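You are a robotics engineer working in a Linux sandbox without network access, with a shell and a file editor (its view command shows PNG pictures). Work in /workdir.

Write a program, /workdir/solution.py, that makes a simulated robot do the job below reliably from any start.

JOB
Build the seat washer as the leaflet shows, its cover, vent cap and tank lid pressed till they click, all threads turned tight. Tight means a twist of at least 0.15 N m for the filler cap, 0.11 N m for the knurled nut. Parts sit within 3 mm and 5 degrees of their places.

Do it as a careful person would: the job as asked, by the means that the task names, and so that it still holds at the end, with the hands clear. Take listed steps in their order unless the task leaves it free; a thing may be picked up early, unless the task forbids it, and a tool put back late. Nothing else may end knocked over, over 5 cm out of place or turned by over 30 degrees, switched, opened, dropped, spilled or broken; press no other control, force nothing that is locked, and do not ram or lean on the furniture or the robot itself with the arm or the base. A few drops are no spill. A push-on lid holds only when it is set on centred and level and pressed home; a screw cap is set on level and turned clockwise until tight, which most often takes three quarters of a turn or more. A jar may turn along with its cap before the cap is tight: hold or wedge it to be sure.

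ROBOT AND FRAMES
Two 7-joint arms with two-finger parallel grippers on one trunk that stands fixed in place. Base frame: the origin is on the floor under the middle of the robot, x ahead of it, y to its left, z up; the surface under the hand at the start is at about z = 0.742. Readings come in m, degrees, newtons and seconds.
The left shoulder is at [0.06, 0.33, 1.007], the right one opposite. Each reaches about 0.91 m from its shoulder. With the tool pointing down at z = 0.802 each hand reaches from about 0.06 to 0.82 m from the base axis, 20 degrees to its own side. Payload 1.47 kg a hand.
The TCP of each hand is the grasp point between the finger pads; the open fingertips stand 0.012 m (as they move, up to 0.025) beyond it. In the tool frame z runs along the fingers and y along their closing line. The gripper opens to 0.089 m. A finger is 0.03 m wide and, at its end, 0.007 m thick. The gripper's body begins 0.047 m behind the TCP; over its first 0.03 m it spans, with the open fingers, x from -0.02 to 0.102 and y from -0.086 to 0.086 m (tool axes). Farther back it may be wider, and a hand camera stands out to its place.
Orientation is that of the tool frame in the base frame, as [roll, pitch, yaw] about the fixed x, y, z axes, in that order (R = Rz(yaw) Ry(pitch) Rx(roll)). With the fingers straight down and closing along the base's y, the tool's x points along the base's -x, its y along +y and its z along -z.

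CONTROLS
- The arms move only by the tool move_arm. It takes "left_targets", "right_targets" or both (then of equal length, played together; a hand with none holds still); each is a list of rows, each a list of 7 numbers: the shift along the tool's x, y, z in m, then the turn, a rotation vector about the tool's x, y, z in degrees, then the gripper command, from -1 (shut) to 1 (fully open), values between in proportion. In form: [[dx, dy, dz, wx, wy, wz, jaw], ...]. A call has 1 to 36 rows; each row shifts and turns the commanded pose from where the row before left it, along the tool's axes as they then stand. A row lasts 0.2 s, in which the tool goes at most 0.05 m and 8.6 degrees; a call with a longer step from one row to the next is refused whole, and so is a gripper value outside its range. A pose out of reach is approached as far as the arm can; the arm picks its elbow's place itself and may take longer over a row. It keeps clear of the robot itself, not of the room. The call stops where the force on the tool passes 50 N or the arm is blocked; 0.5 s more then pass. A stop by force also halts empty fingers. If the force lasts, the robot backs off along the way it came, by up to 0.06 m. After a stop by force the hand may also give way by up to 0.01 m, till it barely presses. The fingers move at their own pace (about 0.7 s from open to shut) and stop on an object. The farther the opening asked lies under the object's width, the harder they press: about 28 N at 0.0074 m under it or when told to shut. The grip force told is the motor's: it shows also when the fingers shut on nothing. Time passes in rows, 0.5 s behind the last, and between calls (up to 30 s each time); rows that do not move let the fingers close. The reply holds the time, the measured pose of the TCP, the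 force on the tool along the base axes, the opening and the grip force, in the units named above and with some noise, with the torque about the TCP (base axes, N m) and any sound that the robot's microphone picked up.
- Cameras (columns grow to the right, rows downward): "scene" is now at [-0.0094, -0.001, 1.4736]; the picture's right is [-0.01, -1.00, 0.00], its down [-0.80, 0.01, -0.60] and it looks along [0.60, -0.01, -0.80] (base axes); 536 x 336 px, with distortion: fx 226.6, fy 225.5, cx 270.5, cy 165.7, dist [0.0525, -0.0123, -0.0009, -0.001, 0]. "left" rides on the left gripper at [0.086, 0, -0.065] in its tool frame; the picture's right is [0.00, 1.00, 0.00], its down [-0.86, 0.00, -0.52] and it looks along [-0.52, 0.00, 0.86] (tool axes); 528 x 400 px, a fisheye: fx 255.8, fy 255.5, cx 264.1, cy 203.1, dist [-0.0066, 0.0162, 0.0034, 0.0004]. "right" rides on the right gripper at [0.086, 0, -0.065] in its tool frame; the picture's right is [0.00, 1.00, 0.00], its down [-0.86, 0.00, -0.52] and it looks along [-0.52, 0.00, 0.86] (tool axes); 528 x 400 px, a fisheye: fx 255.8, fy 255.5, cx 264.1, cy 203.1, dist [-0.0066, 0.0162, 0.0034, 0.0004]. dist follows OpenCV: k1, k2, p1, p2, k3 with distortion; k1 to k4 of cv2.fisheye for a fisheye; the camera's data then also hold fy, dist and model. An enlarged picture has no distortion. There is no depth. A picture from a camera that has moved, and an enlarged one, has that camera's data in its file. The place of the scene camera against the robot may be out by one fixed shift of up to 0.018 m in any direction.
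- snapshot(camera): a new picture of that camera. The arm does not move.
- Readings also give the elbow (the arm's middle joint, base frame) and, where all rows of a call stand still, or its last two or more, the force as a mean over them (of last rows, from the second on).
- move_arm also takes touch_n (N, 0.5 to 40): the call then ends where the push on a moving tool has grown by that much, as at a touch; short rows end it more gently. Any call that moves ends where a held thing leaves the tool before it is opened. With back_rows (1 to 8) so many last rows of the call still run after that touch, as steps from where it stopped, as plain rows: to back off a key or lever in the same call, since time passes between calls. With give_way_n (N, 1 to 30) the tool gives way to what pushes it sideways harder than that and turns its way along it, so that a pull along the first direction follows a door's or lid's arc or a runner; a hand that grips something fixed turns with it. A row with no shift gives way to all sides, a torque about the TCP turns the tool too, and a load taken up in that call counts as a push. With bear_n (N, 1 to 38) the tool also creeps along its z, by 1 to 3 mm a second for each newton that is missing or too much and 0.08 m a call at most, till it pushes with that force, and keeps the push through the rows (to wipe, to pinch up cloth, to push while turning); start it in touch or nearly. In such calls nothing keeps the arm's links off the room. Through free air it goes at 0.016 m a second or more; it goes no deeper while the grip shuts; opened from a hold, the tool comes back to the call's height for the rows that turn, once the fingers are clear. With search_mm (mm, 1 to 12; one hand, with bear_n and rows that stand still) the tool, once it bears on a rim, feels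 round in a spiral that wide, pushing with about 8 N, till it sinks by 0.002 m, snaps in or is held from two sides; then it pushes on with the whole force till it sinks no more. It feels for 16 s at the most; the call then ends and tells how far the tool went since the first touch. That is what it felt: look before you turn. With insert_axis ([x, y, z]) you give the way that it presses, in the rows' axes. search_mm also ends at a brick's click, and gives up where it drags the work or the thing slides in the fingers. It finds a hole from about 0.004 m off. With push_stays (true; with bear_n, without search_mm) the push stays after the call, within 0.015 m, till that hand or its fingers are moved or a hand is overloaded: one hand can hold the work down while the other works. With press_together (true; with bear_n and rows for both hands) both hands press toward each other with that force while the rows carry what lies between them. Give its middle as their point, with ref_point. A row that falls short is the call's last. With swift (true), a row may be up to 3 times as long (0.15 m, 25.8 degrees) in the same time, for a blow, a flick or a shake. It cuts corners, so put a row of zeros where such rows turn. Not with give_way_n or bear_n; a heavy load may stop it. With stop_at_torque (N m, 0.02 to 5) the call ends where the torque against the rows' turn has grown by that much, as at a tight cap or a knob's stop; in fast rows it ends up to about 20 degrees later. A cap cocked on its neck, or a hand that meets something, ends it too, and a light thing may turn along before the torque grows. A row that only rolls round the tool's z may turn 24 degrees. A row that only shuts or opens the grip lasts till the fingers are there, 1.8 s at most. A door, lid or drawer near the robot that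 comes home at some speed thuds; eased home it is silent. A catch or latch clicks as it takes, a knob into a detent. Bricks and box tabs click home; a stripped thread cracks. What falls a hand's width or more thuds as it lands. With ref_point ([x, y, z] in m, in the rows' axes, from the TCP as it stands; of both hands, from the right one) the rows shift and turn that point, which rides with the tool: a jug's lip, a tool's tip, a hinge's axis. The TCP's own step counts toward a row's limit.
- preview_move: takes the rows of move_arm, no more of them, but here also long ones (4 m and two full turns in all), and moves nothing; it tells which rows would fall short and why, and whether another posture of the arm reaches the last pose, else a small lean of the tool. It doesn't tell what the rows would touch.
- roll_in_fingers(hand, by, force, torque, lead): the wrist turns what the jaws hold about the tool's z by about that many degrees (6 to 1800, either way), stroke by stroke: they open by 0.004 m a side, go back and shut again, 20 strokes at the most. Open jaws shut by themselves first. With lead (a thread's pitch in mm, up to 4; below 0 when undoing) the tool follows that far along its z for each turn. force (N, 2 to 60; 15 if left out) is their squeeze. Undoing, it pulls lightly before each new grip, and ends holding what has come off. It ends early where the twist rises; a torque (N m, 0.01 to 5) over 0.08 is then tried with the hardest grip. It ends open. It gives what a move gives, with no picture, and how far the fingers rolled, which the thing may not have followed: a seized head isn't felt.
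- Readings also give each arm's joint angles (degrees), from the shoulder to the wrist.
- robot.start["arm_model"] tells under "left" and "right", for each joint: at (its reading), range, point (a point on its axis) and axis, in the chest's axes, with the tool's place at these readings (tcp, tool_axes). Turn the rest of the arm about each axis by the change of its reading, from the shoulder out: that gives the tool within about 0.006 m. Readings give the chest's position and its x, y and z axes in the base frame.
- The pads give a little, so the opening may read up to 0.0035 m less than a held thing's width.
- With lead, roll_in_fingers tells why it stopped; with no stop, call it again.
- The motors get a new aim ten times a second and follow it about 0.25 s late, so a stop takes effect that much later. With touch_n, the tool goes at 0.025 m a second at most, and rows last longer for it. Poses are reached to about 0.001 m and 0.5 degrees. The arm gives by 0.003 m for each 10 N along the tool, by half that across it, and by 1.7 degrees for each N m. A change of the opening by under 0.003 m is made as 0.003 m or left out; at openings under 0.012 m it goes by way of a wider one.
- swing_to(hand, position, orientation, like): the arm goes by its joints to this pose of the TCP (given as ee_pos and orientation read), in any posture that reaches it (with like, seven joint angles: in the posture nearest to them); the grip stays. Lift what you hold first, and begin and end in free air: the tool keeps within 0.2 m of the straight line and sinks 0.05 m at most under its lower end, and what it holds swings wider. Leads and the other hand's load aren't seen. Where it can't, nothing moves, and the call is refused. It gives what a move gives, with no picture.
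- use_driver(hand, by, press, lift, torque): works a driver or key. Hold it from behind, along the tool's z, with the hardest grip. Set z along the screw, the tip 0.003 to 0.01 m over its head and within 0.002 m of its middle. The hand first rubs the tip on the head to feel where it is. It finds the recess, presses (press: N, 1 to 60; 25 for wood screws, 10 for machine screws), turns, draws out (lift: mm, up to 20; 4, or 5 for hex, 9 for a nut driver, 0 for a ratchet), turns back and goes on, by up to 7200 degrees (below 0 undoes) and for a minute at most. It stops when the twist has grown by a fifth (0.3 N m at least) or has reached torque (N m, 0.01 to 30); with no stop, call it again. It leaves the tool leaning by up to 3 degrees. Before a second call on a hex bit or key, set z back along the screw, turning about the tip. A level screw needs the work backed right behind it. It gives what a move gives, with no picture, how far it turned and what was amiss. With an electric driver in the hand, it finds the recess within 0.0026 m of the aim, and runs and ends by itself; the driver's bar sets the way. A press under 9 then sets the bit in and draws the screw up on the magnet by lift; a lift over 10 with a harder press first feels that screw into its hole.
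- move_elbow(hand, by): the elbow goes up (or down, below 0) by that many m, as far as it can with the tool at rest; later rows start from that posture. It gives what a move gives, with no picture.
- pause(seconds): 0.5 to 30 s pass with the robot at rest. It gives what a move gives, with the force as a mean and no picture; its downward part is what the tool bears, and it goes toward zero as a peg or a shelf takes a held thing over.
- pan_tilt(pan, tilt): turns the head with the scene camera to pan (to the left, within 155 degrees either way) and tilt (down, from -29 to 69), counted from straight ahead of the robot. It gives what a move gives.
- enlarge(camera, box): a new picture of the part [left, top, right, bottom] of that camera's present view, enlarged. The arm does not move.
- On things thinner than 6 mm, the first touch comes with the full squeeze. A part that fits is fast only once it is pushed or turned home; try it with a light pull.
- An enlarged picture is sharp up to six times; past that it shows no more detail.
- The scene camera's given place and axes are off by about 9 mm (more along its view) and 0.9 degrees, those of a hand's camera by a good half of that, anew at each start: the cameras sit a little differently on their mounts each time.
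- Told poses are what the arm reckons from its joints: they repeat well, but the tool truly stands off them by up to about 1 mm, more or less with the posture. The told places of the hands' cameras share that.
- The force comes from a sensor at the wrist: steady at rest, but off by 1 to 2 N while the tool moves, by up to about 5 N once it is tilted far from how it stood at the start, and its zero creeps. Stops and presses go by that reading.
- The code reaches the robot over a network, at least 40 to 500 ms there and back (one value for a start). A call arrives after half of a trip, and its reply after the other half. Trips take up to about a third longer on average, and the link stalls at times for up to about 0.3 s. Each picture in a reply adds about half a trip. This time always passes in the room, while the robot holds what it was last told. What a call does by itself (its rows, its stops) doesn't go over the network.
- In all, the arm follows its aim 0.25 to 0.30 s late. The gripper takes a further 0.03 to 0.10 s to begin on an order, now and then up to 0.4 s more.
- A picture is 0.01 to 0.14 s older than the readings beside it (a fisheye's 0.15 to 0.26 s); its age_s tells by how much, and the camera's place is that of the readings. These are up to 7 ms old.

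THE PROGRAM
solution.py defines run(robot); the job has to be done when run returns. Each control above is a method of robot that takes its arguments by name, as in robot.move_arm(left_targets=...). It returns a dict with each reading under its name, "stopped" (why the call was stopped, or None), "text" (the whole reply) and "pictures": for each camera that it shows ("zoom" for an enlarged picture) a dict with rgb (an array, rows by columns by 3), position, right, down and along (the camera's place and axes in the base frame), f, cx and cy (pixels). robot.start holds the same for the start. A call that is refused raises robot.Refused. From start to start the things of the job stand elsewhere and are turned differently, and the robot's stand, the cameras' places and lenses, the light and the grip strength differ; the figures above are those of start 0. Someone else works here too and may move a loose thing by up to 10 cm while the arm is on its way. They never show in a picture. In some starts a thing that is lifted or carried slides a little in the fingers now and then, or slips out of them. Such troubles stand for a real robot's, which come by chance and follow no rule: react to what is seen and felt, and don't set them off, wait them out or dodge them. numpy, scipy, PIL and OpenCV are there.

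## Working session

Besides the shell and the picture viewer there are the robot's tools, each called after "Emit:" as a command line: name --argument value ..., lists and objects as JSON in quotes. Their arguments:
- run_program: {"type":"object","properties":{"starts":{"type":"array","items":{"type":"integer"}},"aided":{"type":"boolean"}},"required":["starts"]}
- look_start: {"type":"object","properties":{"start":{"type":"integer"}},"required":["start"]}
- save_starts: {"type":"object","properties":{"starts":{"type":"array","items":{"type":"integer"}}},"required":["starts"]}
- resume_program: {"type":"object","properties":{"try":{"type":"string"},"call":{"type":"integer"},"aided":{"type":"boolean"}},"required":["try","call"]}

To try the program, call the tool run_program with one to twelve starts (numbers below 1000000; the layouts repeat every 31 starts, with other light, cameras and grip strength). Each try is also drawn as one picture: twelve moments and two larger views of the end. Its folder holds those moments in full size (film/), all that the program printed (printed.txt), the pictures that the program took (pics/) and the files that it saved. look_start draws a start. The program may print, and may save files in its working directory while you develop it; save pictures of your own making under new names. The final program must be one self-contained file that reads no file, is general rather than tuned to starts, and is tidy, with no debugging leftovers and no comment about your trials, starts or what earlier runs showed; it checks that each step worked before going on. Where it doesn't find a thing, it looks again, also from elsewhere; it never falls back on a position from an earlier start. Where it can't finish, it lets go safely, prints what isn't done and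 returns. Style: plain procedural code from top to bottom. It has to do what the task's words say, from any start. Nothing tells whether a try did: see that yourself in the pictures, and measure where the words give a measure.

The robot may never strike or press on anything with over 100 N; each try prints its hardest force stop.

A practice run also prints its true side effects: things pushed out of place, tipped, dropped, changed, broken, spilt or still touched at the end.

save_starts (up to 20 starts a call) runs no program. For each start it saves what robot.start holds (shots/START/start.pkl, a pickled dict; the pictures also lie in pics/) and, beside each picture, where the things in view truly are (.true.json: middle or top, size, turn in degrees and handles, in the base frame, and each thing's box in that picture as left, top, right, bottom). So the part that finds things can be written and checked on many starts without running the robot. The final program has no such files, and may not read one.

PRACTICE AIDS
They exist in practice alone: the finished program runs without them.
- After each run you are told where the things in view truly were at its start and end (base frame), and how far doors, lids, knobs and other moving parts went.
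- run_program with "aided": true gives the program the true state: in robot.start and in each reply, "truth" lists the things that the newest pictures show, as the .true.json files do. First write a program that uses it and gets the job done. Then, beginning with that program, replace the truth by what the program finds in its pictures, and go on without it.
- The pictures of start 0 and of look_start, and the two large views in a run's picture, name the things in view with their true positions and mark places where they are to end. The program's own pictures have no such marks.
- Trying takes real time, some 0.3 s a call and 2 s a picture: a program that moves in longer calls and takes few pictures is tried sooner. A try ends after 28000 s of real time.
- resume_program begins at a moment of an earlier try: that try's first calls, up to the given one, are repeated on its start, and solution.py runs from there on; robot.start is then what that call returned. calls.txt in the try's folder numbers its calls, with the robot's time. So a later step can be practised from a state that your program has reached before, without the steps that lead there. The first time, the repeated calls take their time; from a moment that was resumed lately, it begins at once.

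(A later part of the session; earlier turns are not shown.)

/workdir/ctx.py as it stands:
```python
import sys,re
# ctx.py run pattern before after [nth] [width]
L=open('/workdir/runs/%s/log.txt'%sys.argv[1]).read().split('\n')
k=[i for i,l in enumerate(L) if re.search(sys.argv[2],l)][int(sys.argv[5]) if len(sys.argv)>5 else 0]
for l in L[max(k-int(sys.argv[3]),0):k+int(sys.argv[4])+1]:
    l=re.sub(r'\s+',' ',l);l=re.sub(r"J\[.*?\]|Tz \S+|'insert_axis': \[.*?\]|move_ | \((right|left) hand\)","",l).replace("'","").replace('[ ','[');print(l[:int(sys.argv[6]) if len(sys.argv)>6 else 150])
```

```bash
cd /workdir; grep -n "!!!" runs/043_start126/log.txt | head -3; python3 ctx.py 043_start126 '!!!' 45 25 1 230
```

```text
407:!!! cover: the arm can't reach there
416:!!! cover: the arm can't reach there
425:!!! cover: the arm can't reach there
#262 533s R 15 {stop_at_torque: 0.15} [643.8, -89.6, 869.6] F [0.0, -0.8, 0.8]  g 21.8 26.4  stopped in row 3: the torque grew by the amount asked 
#263 535s R 3 [643.8, -89.6, 869.7] F [-0.2, -0.5, 0.9]  g 30.0 0.1 
 stroke 4.052914478947116
#264 536s R 3 [643.8, -89.6, 869.7] F [-0.2, -0.4, 0.7]  g 30.0 0.1 
#265 537s R 4 [643.3, -89.8, 892.7] F [-0.6, 0.0, 0.5]  g 30.0 0.1 
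#266 picture right
 washer 0.77 476 d[0.16 -0.47 0.15] r[0.08 -0.12 -0.02] [645.35 -89.6 742.15] tilt 0.1 yaw -90.1
 sight motor 0 d[0. 0. 0.] r[0. 0. 0.] [645.29 -89.64 770.35] tilt 0.1 yaw -29.8
 sight nut 0.95 d[-0.48 0.27 -0.53] r[0.33 -1.07 -0. ] [643.97 -89.46 839.62] tilt 1.3 yaw 15.4
 seated nut 0.95 d[-1.18 0.27 -0.53] r[0.33 -1.07 -0. ]
#267 540s R 5 [643.4, -89.5, 992.2] F [-0.2, -0.6, 1.1]  g 30.0 0.1 
#268 542s swing R 0 [379.9, -500.0, 1042.1] F [-0.2, 0.0, 0.9]  g 30.0 0.1  
#269 543s L 3 [627.6, -77.3, 831.3] F [0.9, -1.8, -1.1]  g 54.8 0.1 
#270 545s L 5 [626.9, -76.9, 857.0] F [0.9, -1.8, -1.0]  g 54.8 0.1 
=== checkpoint cover call 270
#271 547s L 6 [626.1, -77.3, 992.0] F [0.9, -1.6, -1.2]  g 54.8 0.1 
PLAN cover RELAY 39 right pinch 58 back 0 tilt 75 from [747. -335. 771.] roll 45 to [427. 43. 742.] roll -1
#272 554s swing L 0 [380.2, 500.3, 1041.9] F [0.3, -0.6, -0.1]  g 54.8 0.0  
#273 556s swing R 0 [769.8, -297.8, 992.2] F [-0.3, -0.5, 0.9]  g 30.0 0.0  
#274 558s R 3 [769.9, -298.0, 991.9] F [-0.6, -0.5, 0.8]  g 65.9 0.0 
#275 picture right
#276 560s R 5 [769.9, -298.4, 872.0] F [-0.1, 0.0, 1.0]  g 65.9 0.0 
#277 562s R 9 {touch_n: 5} [769.9, -298.1, 839.2] F [0.1, -0.3, 0.7]  g 65.9 0.0  
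#278 picture right
 sight cover 0.82 d[-1.84 -0.11 0.5 ] r[-0.15 0.11 -0.32] [745.17 -334.84 771.4 ] tilt 90.2 yaw -125.9
 ends [83.7, 8.0, 33.9, 12.9]
#279 566s R 16 {touch_n: 5} [768.0, -298.1, 781.2] F [-0.2, -0.7, 1.0]  g 65.9 0.1  
#280 568s R 5 [768.1, -298.2, 781.3] F [-0.1, -0.6, 0.8]  g 55.9 15.7 
#281 570s R 5 [768.2, -298.2, 812.0] F [-0.4, -0.2, 0.0]  g 55.9 16.0 
#282 574s R 16 [419.1, 35.7, 930.3] F [-0.2, -0.4, 0.2]  g 55.9 16.1  
#283 576s R 4 [418.9, 35.9, 1000.1] F [-0.5, -0.7, -0.5]  g 55.9 16.1 
#284 swing_to REFUSED it found no way there; nothing moved
#285 577s R 4 [419.5, 36.0, 930.5] F [-0.3, -0.2, 0.4]  g 55.9 16.5 
#286 580s R 26 {touch_n: 5} [419.9, 35.1, 895.7] F [0.1, -0.4, 0.0]  g 55.9 16.2  {right hand out of reach, approached as far as the arm can: "row 8 (row 8: the arm would meet the robots body; short by 0.003 m and 0.0 degrees)"}
#287 580s R 19 {touch_n: 5} [419.6, 35.4, 894.6] F [-0.4, -0.3, 0.3]  g 55.9 16.0  {right hand out of reach, approached as far as the arm can: "row 1 (row 1: the arm would meet the robots body; short by 0.004 m and 0.0 degrees)"}
#288 581s R 18 {touch_n: 5} [419.8, 35.2, 894.7] F [-0.3, -0.3, 0.2]  g 55.9 15.9  {right hand out of reach, approached as far as the arm can: "row 1 (row 1: the arm would meet the robots body; short by 0.005 m and 0.0 degrees)"}
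!!! cover: the arm cant reach there
#289 583s R 5 [419.8, 35.3, 924.3] F [-0.2, -0.5, 0.1]  g 55.9 15.4 
#290 584s R 4 [419.6, 35.1, 925.1] F [-0.3, -0.4, 0.1]  g 55.9 16.5 
#291 586s R 4 [420.2, 35.4, 995.2] F [-0.3, -0.5, 0.4]  g 55.9 15.6 
#292 swing_to REFUSED it found no way there; nothing moved
#293 587s R 4 [419.7, 34.6, 924.6] F [-0.1, -0.4, 0.6]  g 55.9 16.1 
#294 589s R 24 {touch_n: 5} [419.5, 35.4, 894.1] F [-0.5, -0.6, 0.5]  g 55.9 15.7  {right hand out of reach, approached as far as the arm can: "row 7 (row 7: the arm would meet the robots body; short by 0.004 m and 0.0 degrees)"}
#295 590s R 18 {touch_n: 5} [419.5, 35.4, 894.3] F [-0.4, -0.6, 0.6]  g 55.9 15.8  {right hand out of reach, approached as far as the arm can: "row 1 (row 1: the arm would meet the robots body; short by 0.005 m and 0.0 degrees)"}
#296 591s R 18 {touch_n: 5} [419.5, 35.4, 894.3] F [-0.5, -0.6, 0.5]  g 55.9 16.4  {right hand out of reach, approached as far as the arm can: "row 1 (row 1: the arm would meet the robots body; short by 0.005 m and 0.0 degrees)"}
!!! cover: the arm cant reach there
#297 592s R 5 [419.9, 35.1, 924.0] F [0.1, -0.8, 0.2]  g 55.9 15.7 
#298 594s R 4 [419.9, 35.1, 924.0] F [0.0, -0.7, -0.1]  g 55.9 16.3 
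#299 595s R 4 [420.5, 34.9, 994.3] F [0.3, -0.6, -0.3]  g 55.9 15.9 
#300 swing_to REFUSED it found no way there; nothing moved
#301 596s R 4 [420.2, 35.6, 924.8] F [0.2, -0.8, 0.2]  g 55.9 16.2 
#302 598s R 24 {touch_n: 5} [419.3, 35.5, 893.9] F [0.2, -0.6, 0.2]  g 55.9 15.3  {right hand out of reach, approached as far as the arm can: "row 7 (row 7: the arm would meet the robots body; short by 0.004 m and 0.0 degrees)"}
#303 599s R 18 {touch_n: 5} [419.4, 35.5, 892.9] F [-0.4, -0.7, 0.3]  g 55.9 16.3  {right hand out of reach, approached as far as the arm can: "row 1 (row 1: the arm would meet the robots body; short by 0.005 m and 0.0 degrees)"}
#304 600s R 18 {touch_n: 5} [419.3, 35.5, 893.0] F [-0.3, -0.7, 0.4]  g 55.9 16.1  {right hand out of reach, approached as far as the arm can: "row 1 (row 1: the arm would meet the robots body; short by 0.005 m and 0.0 degrees)"}
!!! cover: the arm cant reach there
#305 602s R 5 [419.8, 35.0, 923.0] F [0.0, -0.7, -0.1]  g 55.9 16.4 
#306 603s R 4 [419.7, 35.0, 923.5] F [-0.1, -0.3, 0.1]  g 55.9 16.4 
#307 604s R 4 [420.0, 34.3, 994.2] F [0.4, -1.1, 0.2]  g 55.9 15.6 
#308 swing_to REFUSED it found no way there; nothing moved
#309 606s R 4 [419.6, 34.6, 923.3] F [0.0, -1.0, 0.2]  g 55.9 16.1 
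#310 608s R 24 {touch_n: 5} [419.8, 34.8, 897.8] F [-0.2, -1.2, 0.3]  g 55.9 16.3  {right hand out of reach, approached as far as the arm can: "row 6 (row 6: the arm would meet the robots body; short by 0.004 m and 0.0 degrees)"}
#311 609s R 19 {touch_n: 5} [419.7, 34.9, 897.8] F [-0.2, -1.2, 0.4]  g 55.9 16.0  {right hand out of reach, approached as far as the arm can: "row 1 (row 1: the arm would meet the robots body; short by 0.005 m and 0.0 degrees)"}
#312 609s R 19 {touch_n: 5} [419.8, 34.9, 897.8] F [-0.2, -1.1, 0.2]  g 55.9 15.8  {right hand out of reach, approached as far as the arm can: "row 1 (row 1: the arm would meet the robots body; short by 0.005 m and 0.0 degrees)"}
!!! cover: the arm cant reach there
#313 611s R 5 [420.0, 34.7, 927.6] F [-0.2, -1.1, -0.1]  g 55.9 16.4 
#314 612s R 4 [420.2, 35.6, 927.3] F [-0.3, -0.9, 0.1]  g 55.9 15.5 
#315 614s R 4 [420.8, 35.2, 997.1] F [-0.1, -0.9, 0.1]  g 55.9 15.7 
#316 swing_to REFUSED it found no way there; nothing moved
#317 615s R 4 [420.3, 34.7, 927.4] F [-0.6, -1.3, 0.1]  g 55.9 15.9 
#318 618s R 25 {touch_n: 5} [420.2, 35.6, 894.6] F [-0.1, -1.3, 0.4]  g 55.9 16.0  {right hand out of reach, approached as far as the arm can: "row 8 (row 8: the arm would meet the robots body; short by 0.005 m and 0.0 degrees)"}
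#319 618s R 18 {touch_n: 5} [420.2, 35.4, 894.7] F [0.0, -1.3, 0.4]  g 55.9 16.3  {right hand out of reach, approached as far as the arm can: "row 1 (row 1: the arm would meet the robots body; short by 0.005 m and 0.0 degrees)"}
```

View /workdir/runs/043_start126/film.png

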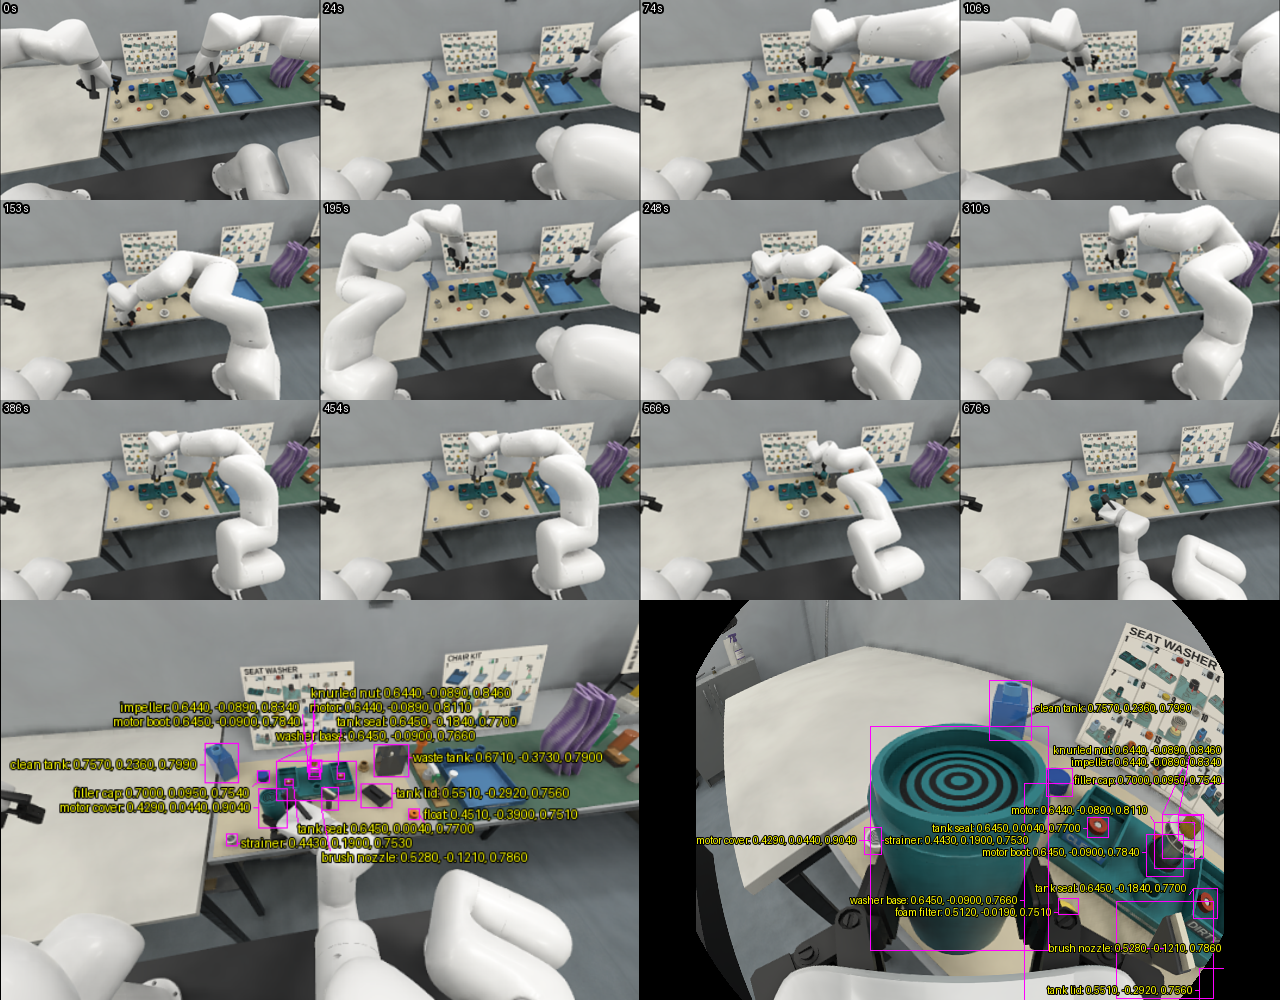

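```bash
cd /workdir; cat t72.py; cat src/f_planning.py; cat dev.py
```

```text
import glob,re
for f in sorted(glob.glob('runs/04[12]*/log.txt')+glob.glob('runs/038*/log.txt')):
    L=open(f).read().split('\n');on=False;out=[]
    for l in L:
        if l.startswith('PLAN'):
            on='cover' in l and int(re.search(r'tilt (\d+)',l).group(1))>=30
            if on: out.append('|t'+re.search(r'tilt (\d+)',l).group(1));held=False
        m=re.search(r'g ([\d.]+) ([\d.]+) J\[(.*?)\]',l)
        if on and m and float(m.group(2))>5 and 50<float(m.group(1))<60: out.append(','.join(m.group(3).split(', ')[2:3]+m.group(3).split(', ')[4:]))
    print(f[5:-8],' '.join(out)[:150])
# ---------------------------------------------------------------- planning
# The ways to pinch each kind of part, the best first: its width there, the heights over its foot between which the
# pads touch it, the bearing of the line that the fingers close along (None: any), and how far they squeeze.

Pinch = namedtuple("Pinch", "width low high closing squeeze breadth offset", defaults=[0, 0])
PINCHES = {
    "seal": [Pinch(25.8, 1.2, 8.5, None, 3.2)],
    "boot": [Pinch(42.6, 26, 36, None, 11)],
    "motor": [Pinch(35.6, 35, 54, None, 8), Pinch(35.6, 10, 35, None, 8)],
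    "impeller": [Pinch(46.8, 1.5, 12, None, 8)],
    "nut": [Pinch(21.6, 5, 13, None, 14)],
    "cover": [Pinch(58, 74, 97, None, 8)],
    "foam": [Pinch(43.6, 9, 18, None, 16)],
    "vent": [Pinch(58.4, 4, 21, None, 8)],
    "clean": [Pinch(58.6, 68, 95, 0, 8), Pinch(32, 98, 114, None, 8)],
    "strainer": [Pinch(30.8, 16, 23, None, 6)],
    "cap": [Pinch(41.6, 5, 23, None, 8)],
    "waste": [Pinch(59, 70, 96, 0, 8), Pinch(9, 71, 87, None, 9)],
    "float": [Pinch(29.8, 5, 18, None, 6)],
    "lid": [Pinch(16.3, 14, 27.5, 0, 8), Pinch(52.4, 14, 27.5, 90, 8)],
    "nozzle": [Pinch(54.2, 62, 80, 0, 8), Pinch(16.3, 62, 80, 90, 8)],
}
LEEWAY = 14           # how much wider than a part the fingers are opened round it
EASY, HARD = 36, 60   # the costs of a plan that needs no second thought, and of one that is a last resort

# A plan takes a part from its start to a goal with one hand. hold is the tool's pose in the part's frame. The hand
# comes straight down to a point that lies back from there along the fingers. A rescue is for a part that has fallen.
Plan = namedtuple("Plan", "cost name hand pinch hold start goal back rescue", defaults=[None] * 6 + [0, False])


def hold(pinch, spin, tilt):
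    """The tool's pose on a standing part. A tilted pad is set off so that its low corner does the holding."""
    aside = np.clip(0.4 * tilt, -12, 12) * (pinch.high - pinch.low < 15)
    tip = pinch.low + (15 - abs(aside)) * np.sin(np.radians(abs(tilt)))
    middle = (tip + pinch.high) / 2
    depth = (middle - tip) / np.cos(np.radians(tilt))
    return shift(z=middle) @ pointing(spin, tilt) @ shift(aside, 0, depth - fingertip(pinch.width))


def side_hold(pinch, spin, tilt):
    """The tool's pose on the upper end of a tall part that lies on its side."""
    return turn(Z * spin) @ shift(z=pinch.high - 17) @ pointing(0, tilt) @ shift(z=14 - fingertip(pinch.width))


def squared(pose, kind):
    """The pose of a part that leans, set upright about its middle; the fingers needn't lean with it."""
    half = SHAPES[kind]["height"] / 2
    return pose if lying(pose) else levelled(pose @ shift(z=half)) @ shift(z=-half)


def balls_at(poses, gap):
    """The middles of the balls that fill the hand, for each pose of the tool, and their radii."""
    balls = hand_balls(gap)
    return balls[:, :3] @ poses[:, :3, :3].transpose(0, 2, 1) + poses[:, None, :3, 3], balls[:, 3]


def room(poses, gap, others):
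    """For each pose of the tool, how near the hand comes to the other things."""
    points, radii = balls_at(poses, gap)
    nearest = np.full(points.shape[:2], 40.0)
    for model, pose in others:
        local = carry(inverse(pose), points)
        near = (np.hypot(local[..., 0], local[..., 1]) < model["radius"] + radii + 40) & (local[..., 2] < model["height"] + radii + 40)
        gaps = distance(model["solids"], local[near]) - np.broadcast_to(radii, near.shape)[near]
        nearest[near] = np.minimum(nearest[near], gaps)
    over_table = np.where(radii > 5, points[..., 2] - radii - FLOOR, 40)
    return np.minimum(nearest, over_table).min(1)


def passes(kind, pose, holds, gap, back=0):
    """For each hold on a part in a pose, whether the hand gets there past the part itself."""
    aloft = raised(pose, 500)
    stages = [aloft @ holds] + [raised(aloft @ holds @ shift(z=-back), by) for by in (0, 12, 28, 50)]
    clear = np.ones(len(holds), bool)
    for stage in stages:
        clear[clear] = room(stage[clear], gap, [(SHAPES[kind], aloft)]) > 1
    return clear


def trespass(poses):
    """How far the hand stands out over the area of the parts, where it isn't known what stands."""
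    (points, radii), (low, high) = balls_at(poses, 60), now["area"]
    beyond = np.maximum(np.maximum(low[1] - points[..., 1], points[..., 1] - high[1]), points[..., 0] - high[0])
    return np.maximum(beyond + radii - 0.5 * np.maximum(points[..., 2] - FLOOR - 150, 0), 0).max(1)


def view_blocked(poses, point, others):
    """For each pose of the tool, whether something stands between its camera and a point."""
    eyes = (poses @ CAMERA_MOUNT)[:, None, :3, 3]
    points = point + (eyes - point) * np.linspace(0.3, 0.9, 7)[:, None]
    return np.min([distance(model["solids"], carry(inverse(pose), points)).min(1) for model, pose in others], 0) < 2


def failures(poses):
    """For each pose of the tool, how many grasps much like it have failed in this step."""
    return sum(np.abs((poses - failed) * (25, 25, 25, 1)).max((1, 2)) < 10 for failed in now["failed"])


def tilts(poses):
    """For each pose of the tool, how far it is from pointing down, and how far the line it closes along is from level."""
    return np.degrees(np.arccos(np.clip(-poses[:, 2, 2], -1, 1))), np.degrees(np.arcsin(np.minimum(np.abs(poses[:, 2, 1]), 1)))


def costs(hand, poses, gap, others, point, rise, ease, most_slant=11):
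    """How bad each pose of the tool is for working at a point, coming from rise above it; a tilt of ease costs one."""
    reach = np.minimum(spare_reach(hand, poses), spare_reach(hand, raised(poses, rise)))
    cramped = np.maximum(260 - np.linalg.norm(to_wrist(hand, poses)[:, :2], axis=1), 0)
    roll, (tilt, slant) = np.abs(wrist_roll(hand, poses)), tilts(poses)
    live = (reach > 4) & (cramped < 90) & (roll < 150) & (slant < most_slant) & (tilt < 76)
    cost = np.where(live, (tilt / ease) ** 2 + (tilt > 2) + (roll / 90) ** 3 + 60 / np.maximum(reach, 1) + cramped / 6, np.inf)
    if live.any():
        poses = poses[live]
        free = np.min([room(raised(poses, by), gap, others) for by in (0, rise / 2, rise)], 0)
        cost[live] += (np.where(free > 0.5, 60 / (np.maximum(free, 0) + 1), np.inf) + 8 * failures(poses)
                       + trespass(poses) / (2 if now["failed"] else 5) + 6 * view_blocked(poses, point, others))
    return cost


def cheapest(plans):
    return min(plans, key=lambda plan: plan.cost, default=Plan(np.inf))


def plan_move(name, start, goal, rise, others):
    """Chooses the hand and its hold on a part, and which way round the part is to come to its goal."""
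    kind, best = things[name]["kind"], Plan(np.inf)
    start = squared(start, kind)
    if lying(start):
        holder, ease, angles = side_hold, 25, [sign * tilt for tilt in (45, 60, 30, 75, 20) for sign in (1, -1)]
    else:
        holder, ease, angles = hold, 8.5, sorted(range(-40, 41, 4), key=abs)
    for (rank, pinch), tilt in product(enumerate(PINCHES[kind]), angles):
        if not lying(start) and 2 * (tilt / ease) ** 2 + 8 * rank > best.cost:
            continue
        spins = np.arange(0, 360, 15) if pinch.closing is None else np.array([pinch.closing - 90, pinch.closing + 90])
        holds = np.array([holder(pinch, spin, tilt) for spin in spins])
        fits = passes(kind, start, holds, pinch.width + LEEWAY)
        allowed = fits[:, None] & ((spins[:, None] - spins) % (180 if kind in OBLONG else 1) == 0)
        for hand in SIDE:
            taking = costs(hand, start @ holds, pinch.width + LEEWAY + 4, others, carry(start, Z * pinch.high), 40, ease)
            if taking.min() < best.cost:
                leaving = costs(hand, goal @ holds, pinch.width + 8, others, carry(goal, Z * rise), rise + 8, ease)
                both = np.where(allowed, taking[:, None] + leaving, np.inf) + 8 * rank
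                first, last = np.unravel_index(both.argmin(), both.shape)
                best = cheapest([best, Plan(both.min(), name, hand, pinch, holds[first], start,
                                            goal @ holds[last] @ inverse(holds[first]))])
    return best


def free_places(name, others):
    """A few places among the parts where there is room to set one down, those that both hands reach first."""
    radius, (low, high) = SHAPES[things[name]["kind"]]["radius"], now["area"]
    places = grid(15, (X, 300), (Y, 500)) + (*(low + high) / 2, FLOOR)
    places = places[((places[:, :2] > low + 20 + radius) & (places[:, :2] < high - 20 - radius)).all(1)]
    free = np.min([distance(model["solids"], carry(inverse(pose), places + Z * 15)) for model, pose in others], 0) - radius
    reach = np.array([np.linalg.norm((places - shoulder(hand))[:, :2], axis=1) for hand in SIDE])
    worth = np.minimum(free, 45) - np.maximum(reach.max(0) - 660, 0) / 8 - np.maximum(reach.min(0) - 660, 0)
    chosen = []
    for k in np.argsort(-worth):
        if free[k] > 12 and len(chosen) < 6 and all(np.linalg.norm(places[k] - place) > 50 for place in chosen):
            chosen.append(places[k])
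    return chosen


def at_its_turn(step):
    """What will stand round a step's part when the steps before it are done."""
    to_come = [earlier for earlier in STEPS[:STEPS.index(step)] if not fitted(earlier.name)]
    return (bodies(step.name, *[earlier.name for earlier in to_come])
            + [(SHAPES[kind_of(earlier.name)], place_of(earlier)) for earlier in to_come])


def plan_relay(step, others, keep_off=()):
    """Plans to stand a step's part on a free place from which it is easier to take to its own."""
    name, then, best = step.name, at_its_turn(step), Plan(np.inf)
    kind, start = things[name]["kind"], things[name]["pose"]
    for place, yaw in product(free_places(name, [*others, *keep_off]), range(0, 180 if kind in OBLONG else 1, 45)):
        if best.cost > EASY - 6:
            stop = shift(*place) @ turn(Z * yaw)
            there = plan_move(name, start, stop, 20, others)
            if there.cost < best.cost:
                onward = plan_move(name, stop, place_of(step), step.entry, then)
                best = cheapest([best, there._replace(cost=max(there.cost, onward.cost))])
    return best

# ================================================================ development hooks
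import pickle, time, base64, traceback, os
np.set_printoptions(precision=2, suppress=True, linewidth=170)
DEV = {"calls": 0, "pics": 0, "truth": {}, "items": {}}
LOG = open("log.txt", "w")
def note(*a):
    LOG.write(' '.join(map(str, a)) + '\n'); LOG.flush()
def pstr(T): return '%s tilt %.1f yaw %.1f' % (T[:3, 3].round(2), angle_between(T[:3, 2], Z), bearing(T[:3, 0]))
def dstr(a, b):
    d = inverse(a) @ b
    return 'd%s r%s' % ((b - a)[:3, 3].round(2), turn_of(b @ inverse(a)).round(2))
_call = call
def call(control, **k):
    DEV["calls"] += 1
    try:
        r = _call(control, **k)
    except Exception as e:
        note('#%d' % DEV["calls"], control, 'REFUSED', e); raise
    if r.get("truth"): DEV["truth"] = r["truth"]
    if "clock" in r:
        h = k.get("hand") or ("left" if "left_targets" in k else "right" if "right_targets" in k else DEV.get("hand", "left"))
        DEV["hand"] = h
        opts = {a: (np.round(b, 2).tolist() if isinstance(b, list) else b) for a, b in k.items() if a not in ("hand", "position", "orientation", "like") and not a.endswith("_targets")}
        extra = {a: b for a, b in r.items() if a not in DEV["keys"] and "joints allow" not in a and not a.startswith("stopped") and "mean force" not in a}
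        note('#%d' % DEV["calls"], '%.0fs' % r["clock"], control[:5], h[0].upper(), len(k.get(h + "_targets", "")), opts or '', (np.array(r[h + "_ee_pos"]) * 1000).round(1).tolist(),
             'F', r[h + "_contact_force"], 'Tz', r[h + "_wrist_torque"][2], 'g %.1f' % (r[h + "_finger_gap"] * 1000), r[h + "_grasp_force"],
             ('J%s' % np.round(r[h + "_joint angles"]).astype(int).tolist()) if len(k.get(h + "_targets", "123456789")) > 8 and control != "pause" else '', (r["stopped"] or '').replace("the force on the tool changed by as much as was asked","TOUCH").split("; the commanded")[0], extra or '')
    return r
_enlarged = enlarged
def enlarged(hand, box, rows=None):
    p = _enlarged(hand, box, rows); DEV["pics"] += 1; p["id"] = DEV["calls"]; p["hand"] = hand
    ok, png = cv2.imencode('.png', p["rgb"])
    pickle.dump(dict({k: v for k, v in p.items() if k not in ("tone", "fields", "noise", "rgb")}, png=png, things=pickle.loads(pickle.dumps(things)), truth=DEV["truth"],
                     now=plain_now()), open("p%04d.pkl" % p["id"], "wb"))
    note('#%d' % DEV["calls"], 'picture', hand)
    return p
def plain_now():
    d = {k: v for k, v in now.items() if k not in ("robot", "reply")}
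    if d.get("held"): d["held"] = tuple(tuple(x) if isinstance(x, tuple) else x for x in d["held"])
    return d
def _mark(picture, name):
    if "id" in picture:
        with open("p%04d.pkl" % picture["id"], "ab") as f: pickle.dump((name, things[name]["pose"]), f)
def _mark2(picture, pose):
    if "id" in picture:
        with open("p%04d.pkl" % picture["id"], "ab") as f: pickle.dump(("base", pose), f)
_askew = sight_askew
def sight_askew(picture, name, *a, **k):
    s = _askew(picture, name, *a, **k); note('   askew', name, round(s, 2), pstr(things[name]["pose"])); _mark(picture, name); return s
_sight = sight
def sight(picture, name, *a, **k):
    before = things[name]["pose"]; s = _sight(picture, name, *a, **k)
    note('   sight', name, s if not isinstance(s, float) else round(s, 2), dstr(before, things[name]["pose"]), pstr(things[name]["pose"])); _mark(picture, name)
    return s
_sight_held = sight_held
def sight_held(picture, name, in_hand, *a, **k):
    s = _sight_held(picture, name, in_hand, *a, **k); d = inverse(picture["tool"]) @ things[name]["pose"]
    note('   held', name, s if not isinstance(s, float) else round(s, 2), dstr(in_hand, d)); _mark(picture, name)
    return s
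def checkpoint(tag, **extra):
    note('=== checkpoint', tag, 'call', DEV["calls"])
    pickle.dump(dict(now=plain_now(), things=things, calls=DEV["calls"], extra=extra), open("state_%s.pkl" % tag.replace(' ', '_'), "wb"))
def dev_begin(robot):
    DEV["keys"] = set(robot.start) | {"truth", "taken"}
    DEV["keys"] = {k for k in DEV["keys"] if k.startswith(("left_", "right_", "chest", "head")) or k in ("stopped", "text", "clock", "pictures", "arm_model", "truth")}
    if RESUME:
        s = pickle.loads(base64.b64decode(RESUME)); now.update(s["now"]); things.update(s["things"]); DEV["calls"] = s["calls"]
        now.update(robot=robot, reply=robot.start)
        if not isinstance(now["fast"], set):
            now["fast"] = {st.name for st in STEPS if st.fastening and things.get(st.name, {}).get("fitted")}
            now.update(catches=len(now["fast"] & set(CLICKS)), step=None, failed=[])
        if now["held"]: now["held"] = Plan(*now["held"])._replace(pinch=Pinch(*now["held"][3]))
        return s["extra"]
TRUE = {"washer base": "base", "clean tank": "clean", "strainer": "strainer", "waste tank": "waste", "float": "float", "motor boot": "boot", "motor": "motor", "impeller": "impeller",
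        "foam filter": "foam", "brush nozzle": "nozzle", "filler cap": "cap", "tank lid": "lid", "knurled nut": "nut", "motor cover": "cover", "tank seal": "seal", "vent cap": "vent"}

DEBUG = True
def true_of(kind, near):
    c = [t for t in DEV["truth"] if TRUE.get(t["name"]) == kind]
    return min(c, key=lambda t: np.linalg.norm(np.array(t["centre"]) * 1000 - near)) if c else None
def true_note(name):
    t = true_of(things[name]["kind"], middle_of(name))
    if t: note('      true-minus-mine', name, (np.array(t["centre"]) * 1000 - middle_of(name)).round(1), 'true', t["centre"], 'tilt', t["tilt"], 'yaw', t["yaw"])
def _wrap(fname, before=None, after=None):
    f = globals()[fname]
    def g(*a, **k):
        if before: before(*a, **k)
        r = f(*a, **k)
        if after: after(r, *a, **k)
        return r
    globals()[fname] = g
def _plan_note(r, step):
    p, final = r
    note('PLAN', p.name, 'final' if final else 'RELAY', '%.0f' % p.cost, p.hand, 'pinch', p.pinch.width, 'back', p.back, 'tilt %.0f' % angle_between(p.hold[:3, 2], -Z), 'from', p.start[:3, 3].round(), 'roll %.0f' % wrist_roll(p.hand, p.start @ p.hold), 'to', p.goal[:3, 3].round(), 'roll %.0f' % wrist_roll(p.hand, p.goal @ p.hold))
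_wrap('plan_step', after=_plan_note)
_wrap('fit', before=lambda step: checkpoint(step.name, first=STEPS.index(step)))
_wrap('search', after=lambda r, P, kind, *a: note('   search', kind, len(P), '%.2f' % r[0], '' if r[1] is None else pstr(r[1])))
_wrap('see_held', after=lambda r, p: true_note(now["held"].name))
_wrap('sight_loose', after=lambda r, p, name: true_note(name))
_wrap('check_seated', after=lambda r, step, *a: true_note(step.name))
_wrap('press', after=lambda r, *a, **k: now["held"] and note('   pressed', now["held"].name, [dstr(place_of(s, held_pose()), held_pose()) for s in STEPS if s.name == now["held"].name]))
_wrap('stroke', after=lambda r, *a, **k: note('   stroke', r))
_wrap('calibrate', after=lambda r, h: note('mount', h, dstr(CAMERA_MOUNT, now["mount"][h])))
_wrap('search_fallen', after=lambda r, P, kind, middle, *a: note('   fallen', kind, middle.round(), '%.2f' % r[0], '' if r[1] is None else pstr(r[1])))
_wrap('seek', before=lambda name: note('SEEK', name), after=lambda r, name: (note('   sought', name, pstr(things[name]["pose"])), true_note(name)))
_wrap('ease_in', after=lambda r, step, seat: note('   eased', step.name, None if r is None else dstr(seat, r)))
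_print = print
def print(*a):
    _print(*a); note('!!!', *a)
_run = run
def run(robot):
    try:
        extra = dev_begin(robot)
        if not RESUME: return _run(robot)
        for step in STEPS[extra["first"]:LAST]: fit(step)
        if LAST == 99: check_catches()
        clear_hands()
    except Exception as e:
        note(traceback.format_exc()); _print('CRASH', repr(e)[:200])
LAST = 99
```

```bash
cd /workdir; for d in runs/043_*; do echo $d; grep -A14 "PLAN cover" $d/log.txt | grep -E "PLAN|REFUSED|out of reach" | cut -c1-200; awk '/checkpoint cover/,/checkpoint foam/' $d/log.txt | grep -cE "REFUSED"; done; cat runs/043_start126/calls.txt | sed -n 280,288p | cut -c1-300; ls runs/043_start126 | head -20
```

```text
runs/043_start104
PLAN cover final 18 left pinch 58 back 0 tilt 60 from [440. 190. 771.] roll -61 to [647.  29. 767.] roll -4
0
runs/043_start126
PLAN cover RELAY 39 right pinch 58 back 0 tilt 75 from [ 747. -335.  771.] roll 45 to [427.  43. 742.] roll -1
11
runs/043_start132
PLAN cover final 20 right pinch 58 back 0 tilt 60 from [366. -30. 771.] roll 31 to [ 613. -137.  766.] roll -3
1
runs/043_start49
PLAN cover final 24 right pinch 58 back 0 tilt 75 from [ 486. -117.  771.] roll -29 to [698. -20. 767.] roll -18
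PLAN cover final 13 right pinch 58 back 0 tilt 8 from [ 527. -113.  742.] roll 5 to [698. -20. 766.] roll 3
2
runs/043_start50
PLAN cover final 19 right pinch 58 back 0 tilt 45 from [524. -98. 771.] roll -60 to [649. -23. 767.] roll 89
0
runs/043_start52
PLAN cover final 20 right pinch 58 back 0 tilt 60 from [ 445. -202.  771.] roll 39 to [596. -90. 767.] roll 9
PLAN cover final 22 right pinch 58 back 0 tilt 60 from [ 450. -197.  771.] roll 41 to [596. -90. 767.] roll 9
#312 swing_to REFUSED it found no way there; nothing moved
1
runs/043_start54
PLAN cover final 19 right pinch 58 back 0 tilt 60 from [588.  24. 771.] roll 97 to [ 670. -110.  767.] roll -3
1
runs/043_start55
PLAN cover final 20 right pinch 58 back 0 tilt 75 from [ 400. -167.  771.] roll 3 to [626. -42. 767.] roll 5
0
runs/043_start57
PLAN cover final 20 right pinch 58 back 0 tilt 75 from [ 565. -290.  771.] roll -94 to [ 645. -140.  766.] roll -5
1
runs/043_start75
PLAN cover final 24 right pinch 58 back 0 tilt 60 from [ 578. -251.  771.] roll 68 to [694. -90. 766.] roll 14
0
runs/043_start78
PLAN cover RELAY 34 right pinch 58 back 30 tilt 60 from [ 708. -503.  771.] roll 91 to [450.   3. 742.] roll 17
PLAN cover final 8 right pinch 58 back 0 tilt 0 from [450.   3. 742.] roll -5 to [ 648. -152.  766.] roll 2
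0
runs/043_start82
PLAN cover final 36 right pinch 58 back 0 tilt 75 from [ 643. -331.  771.] roll 100 to [695. -90. 767.] roll -9
PLAN cover final 11 right pinch 58 back 0 tilt 0 from [532.  -9. 742.] roll -4 to [695. -89. 766.] roll -6
1
280 568.3 s move_arm
281 569.9 s move_arm
282 574.5 s move_arm
283 575.9 s move_arm
284 577.3 s move_arm
285 579.5 s move_arm
286 580.3 s move_arm
287 581.1 s move_arm
288 582.8 s move_arm
calls.txt
film
film.png
log.txt
p0002.pkl
p0004.pkl
p0006.pkl
p0008.pkl
p0012.pkl
p0015.pkl
p0019.pkl
p0022.pkl
p0025.pkl
p0028.pkl
p0031.pkl
p0034.pkl
p0037.pkl
p0041.pkl
p0044.pkl
p0047.pkl
```

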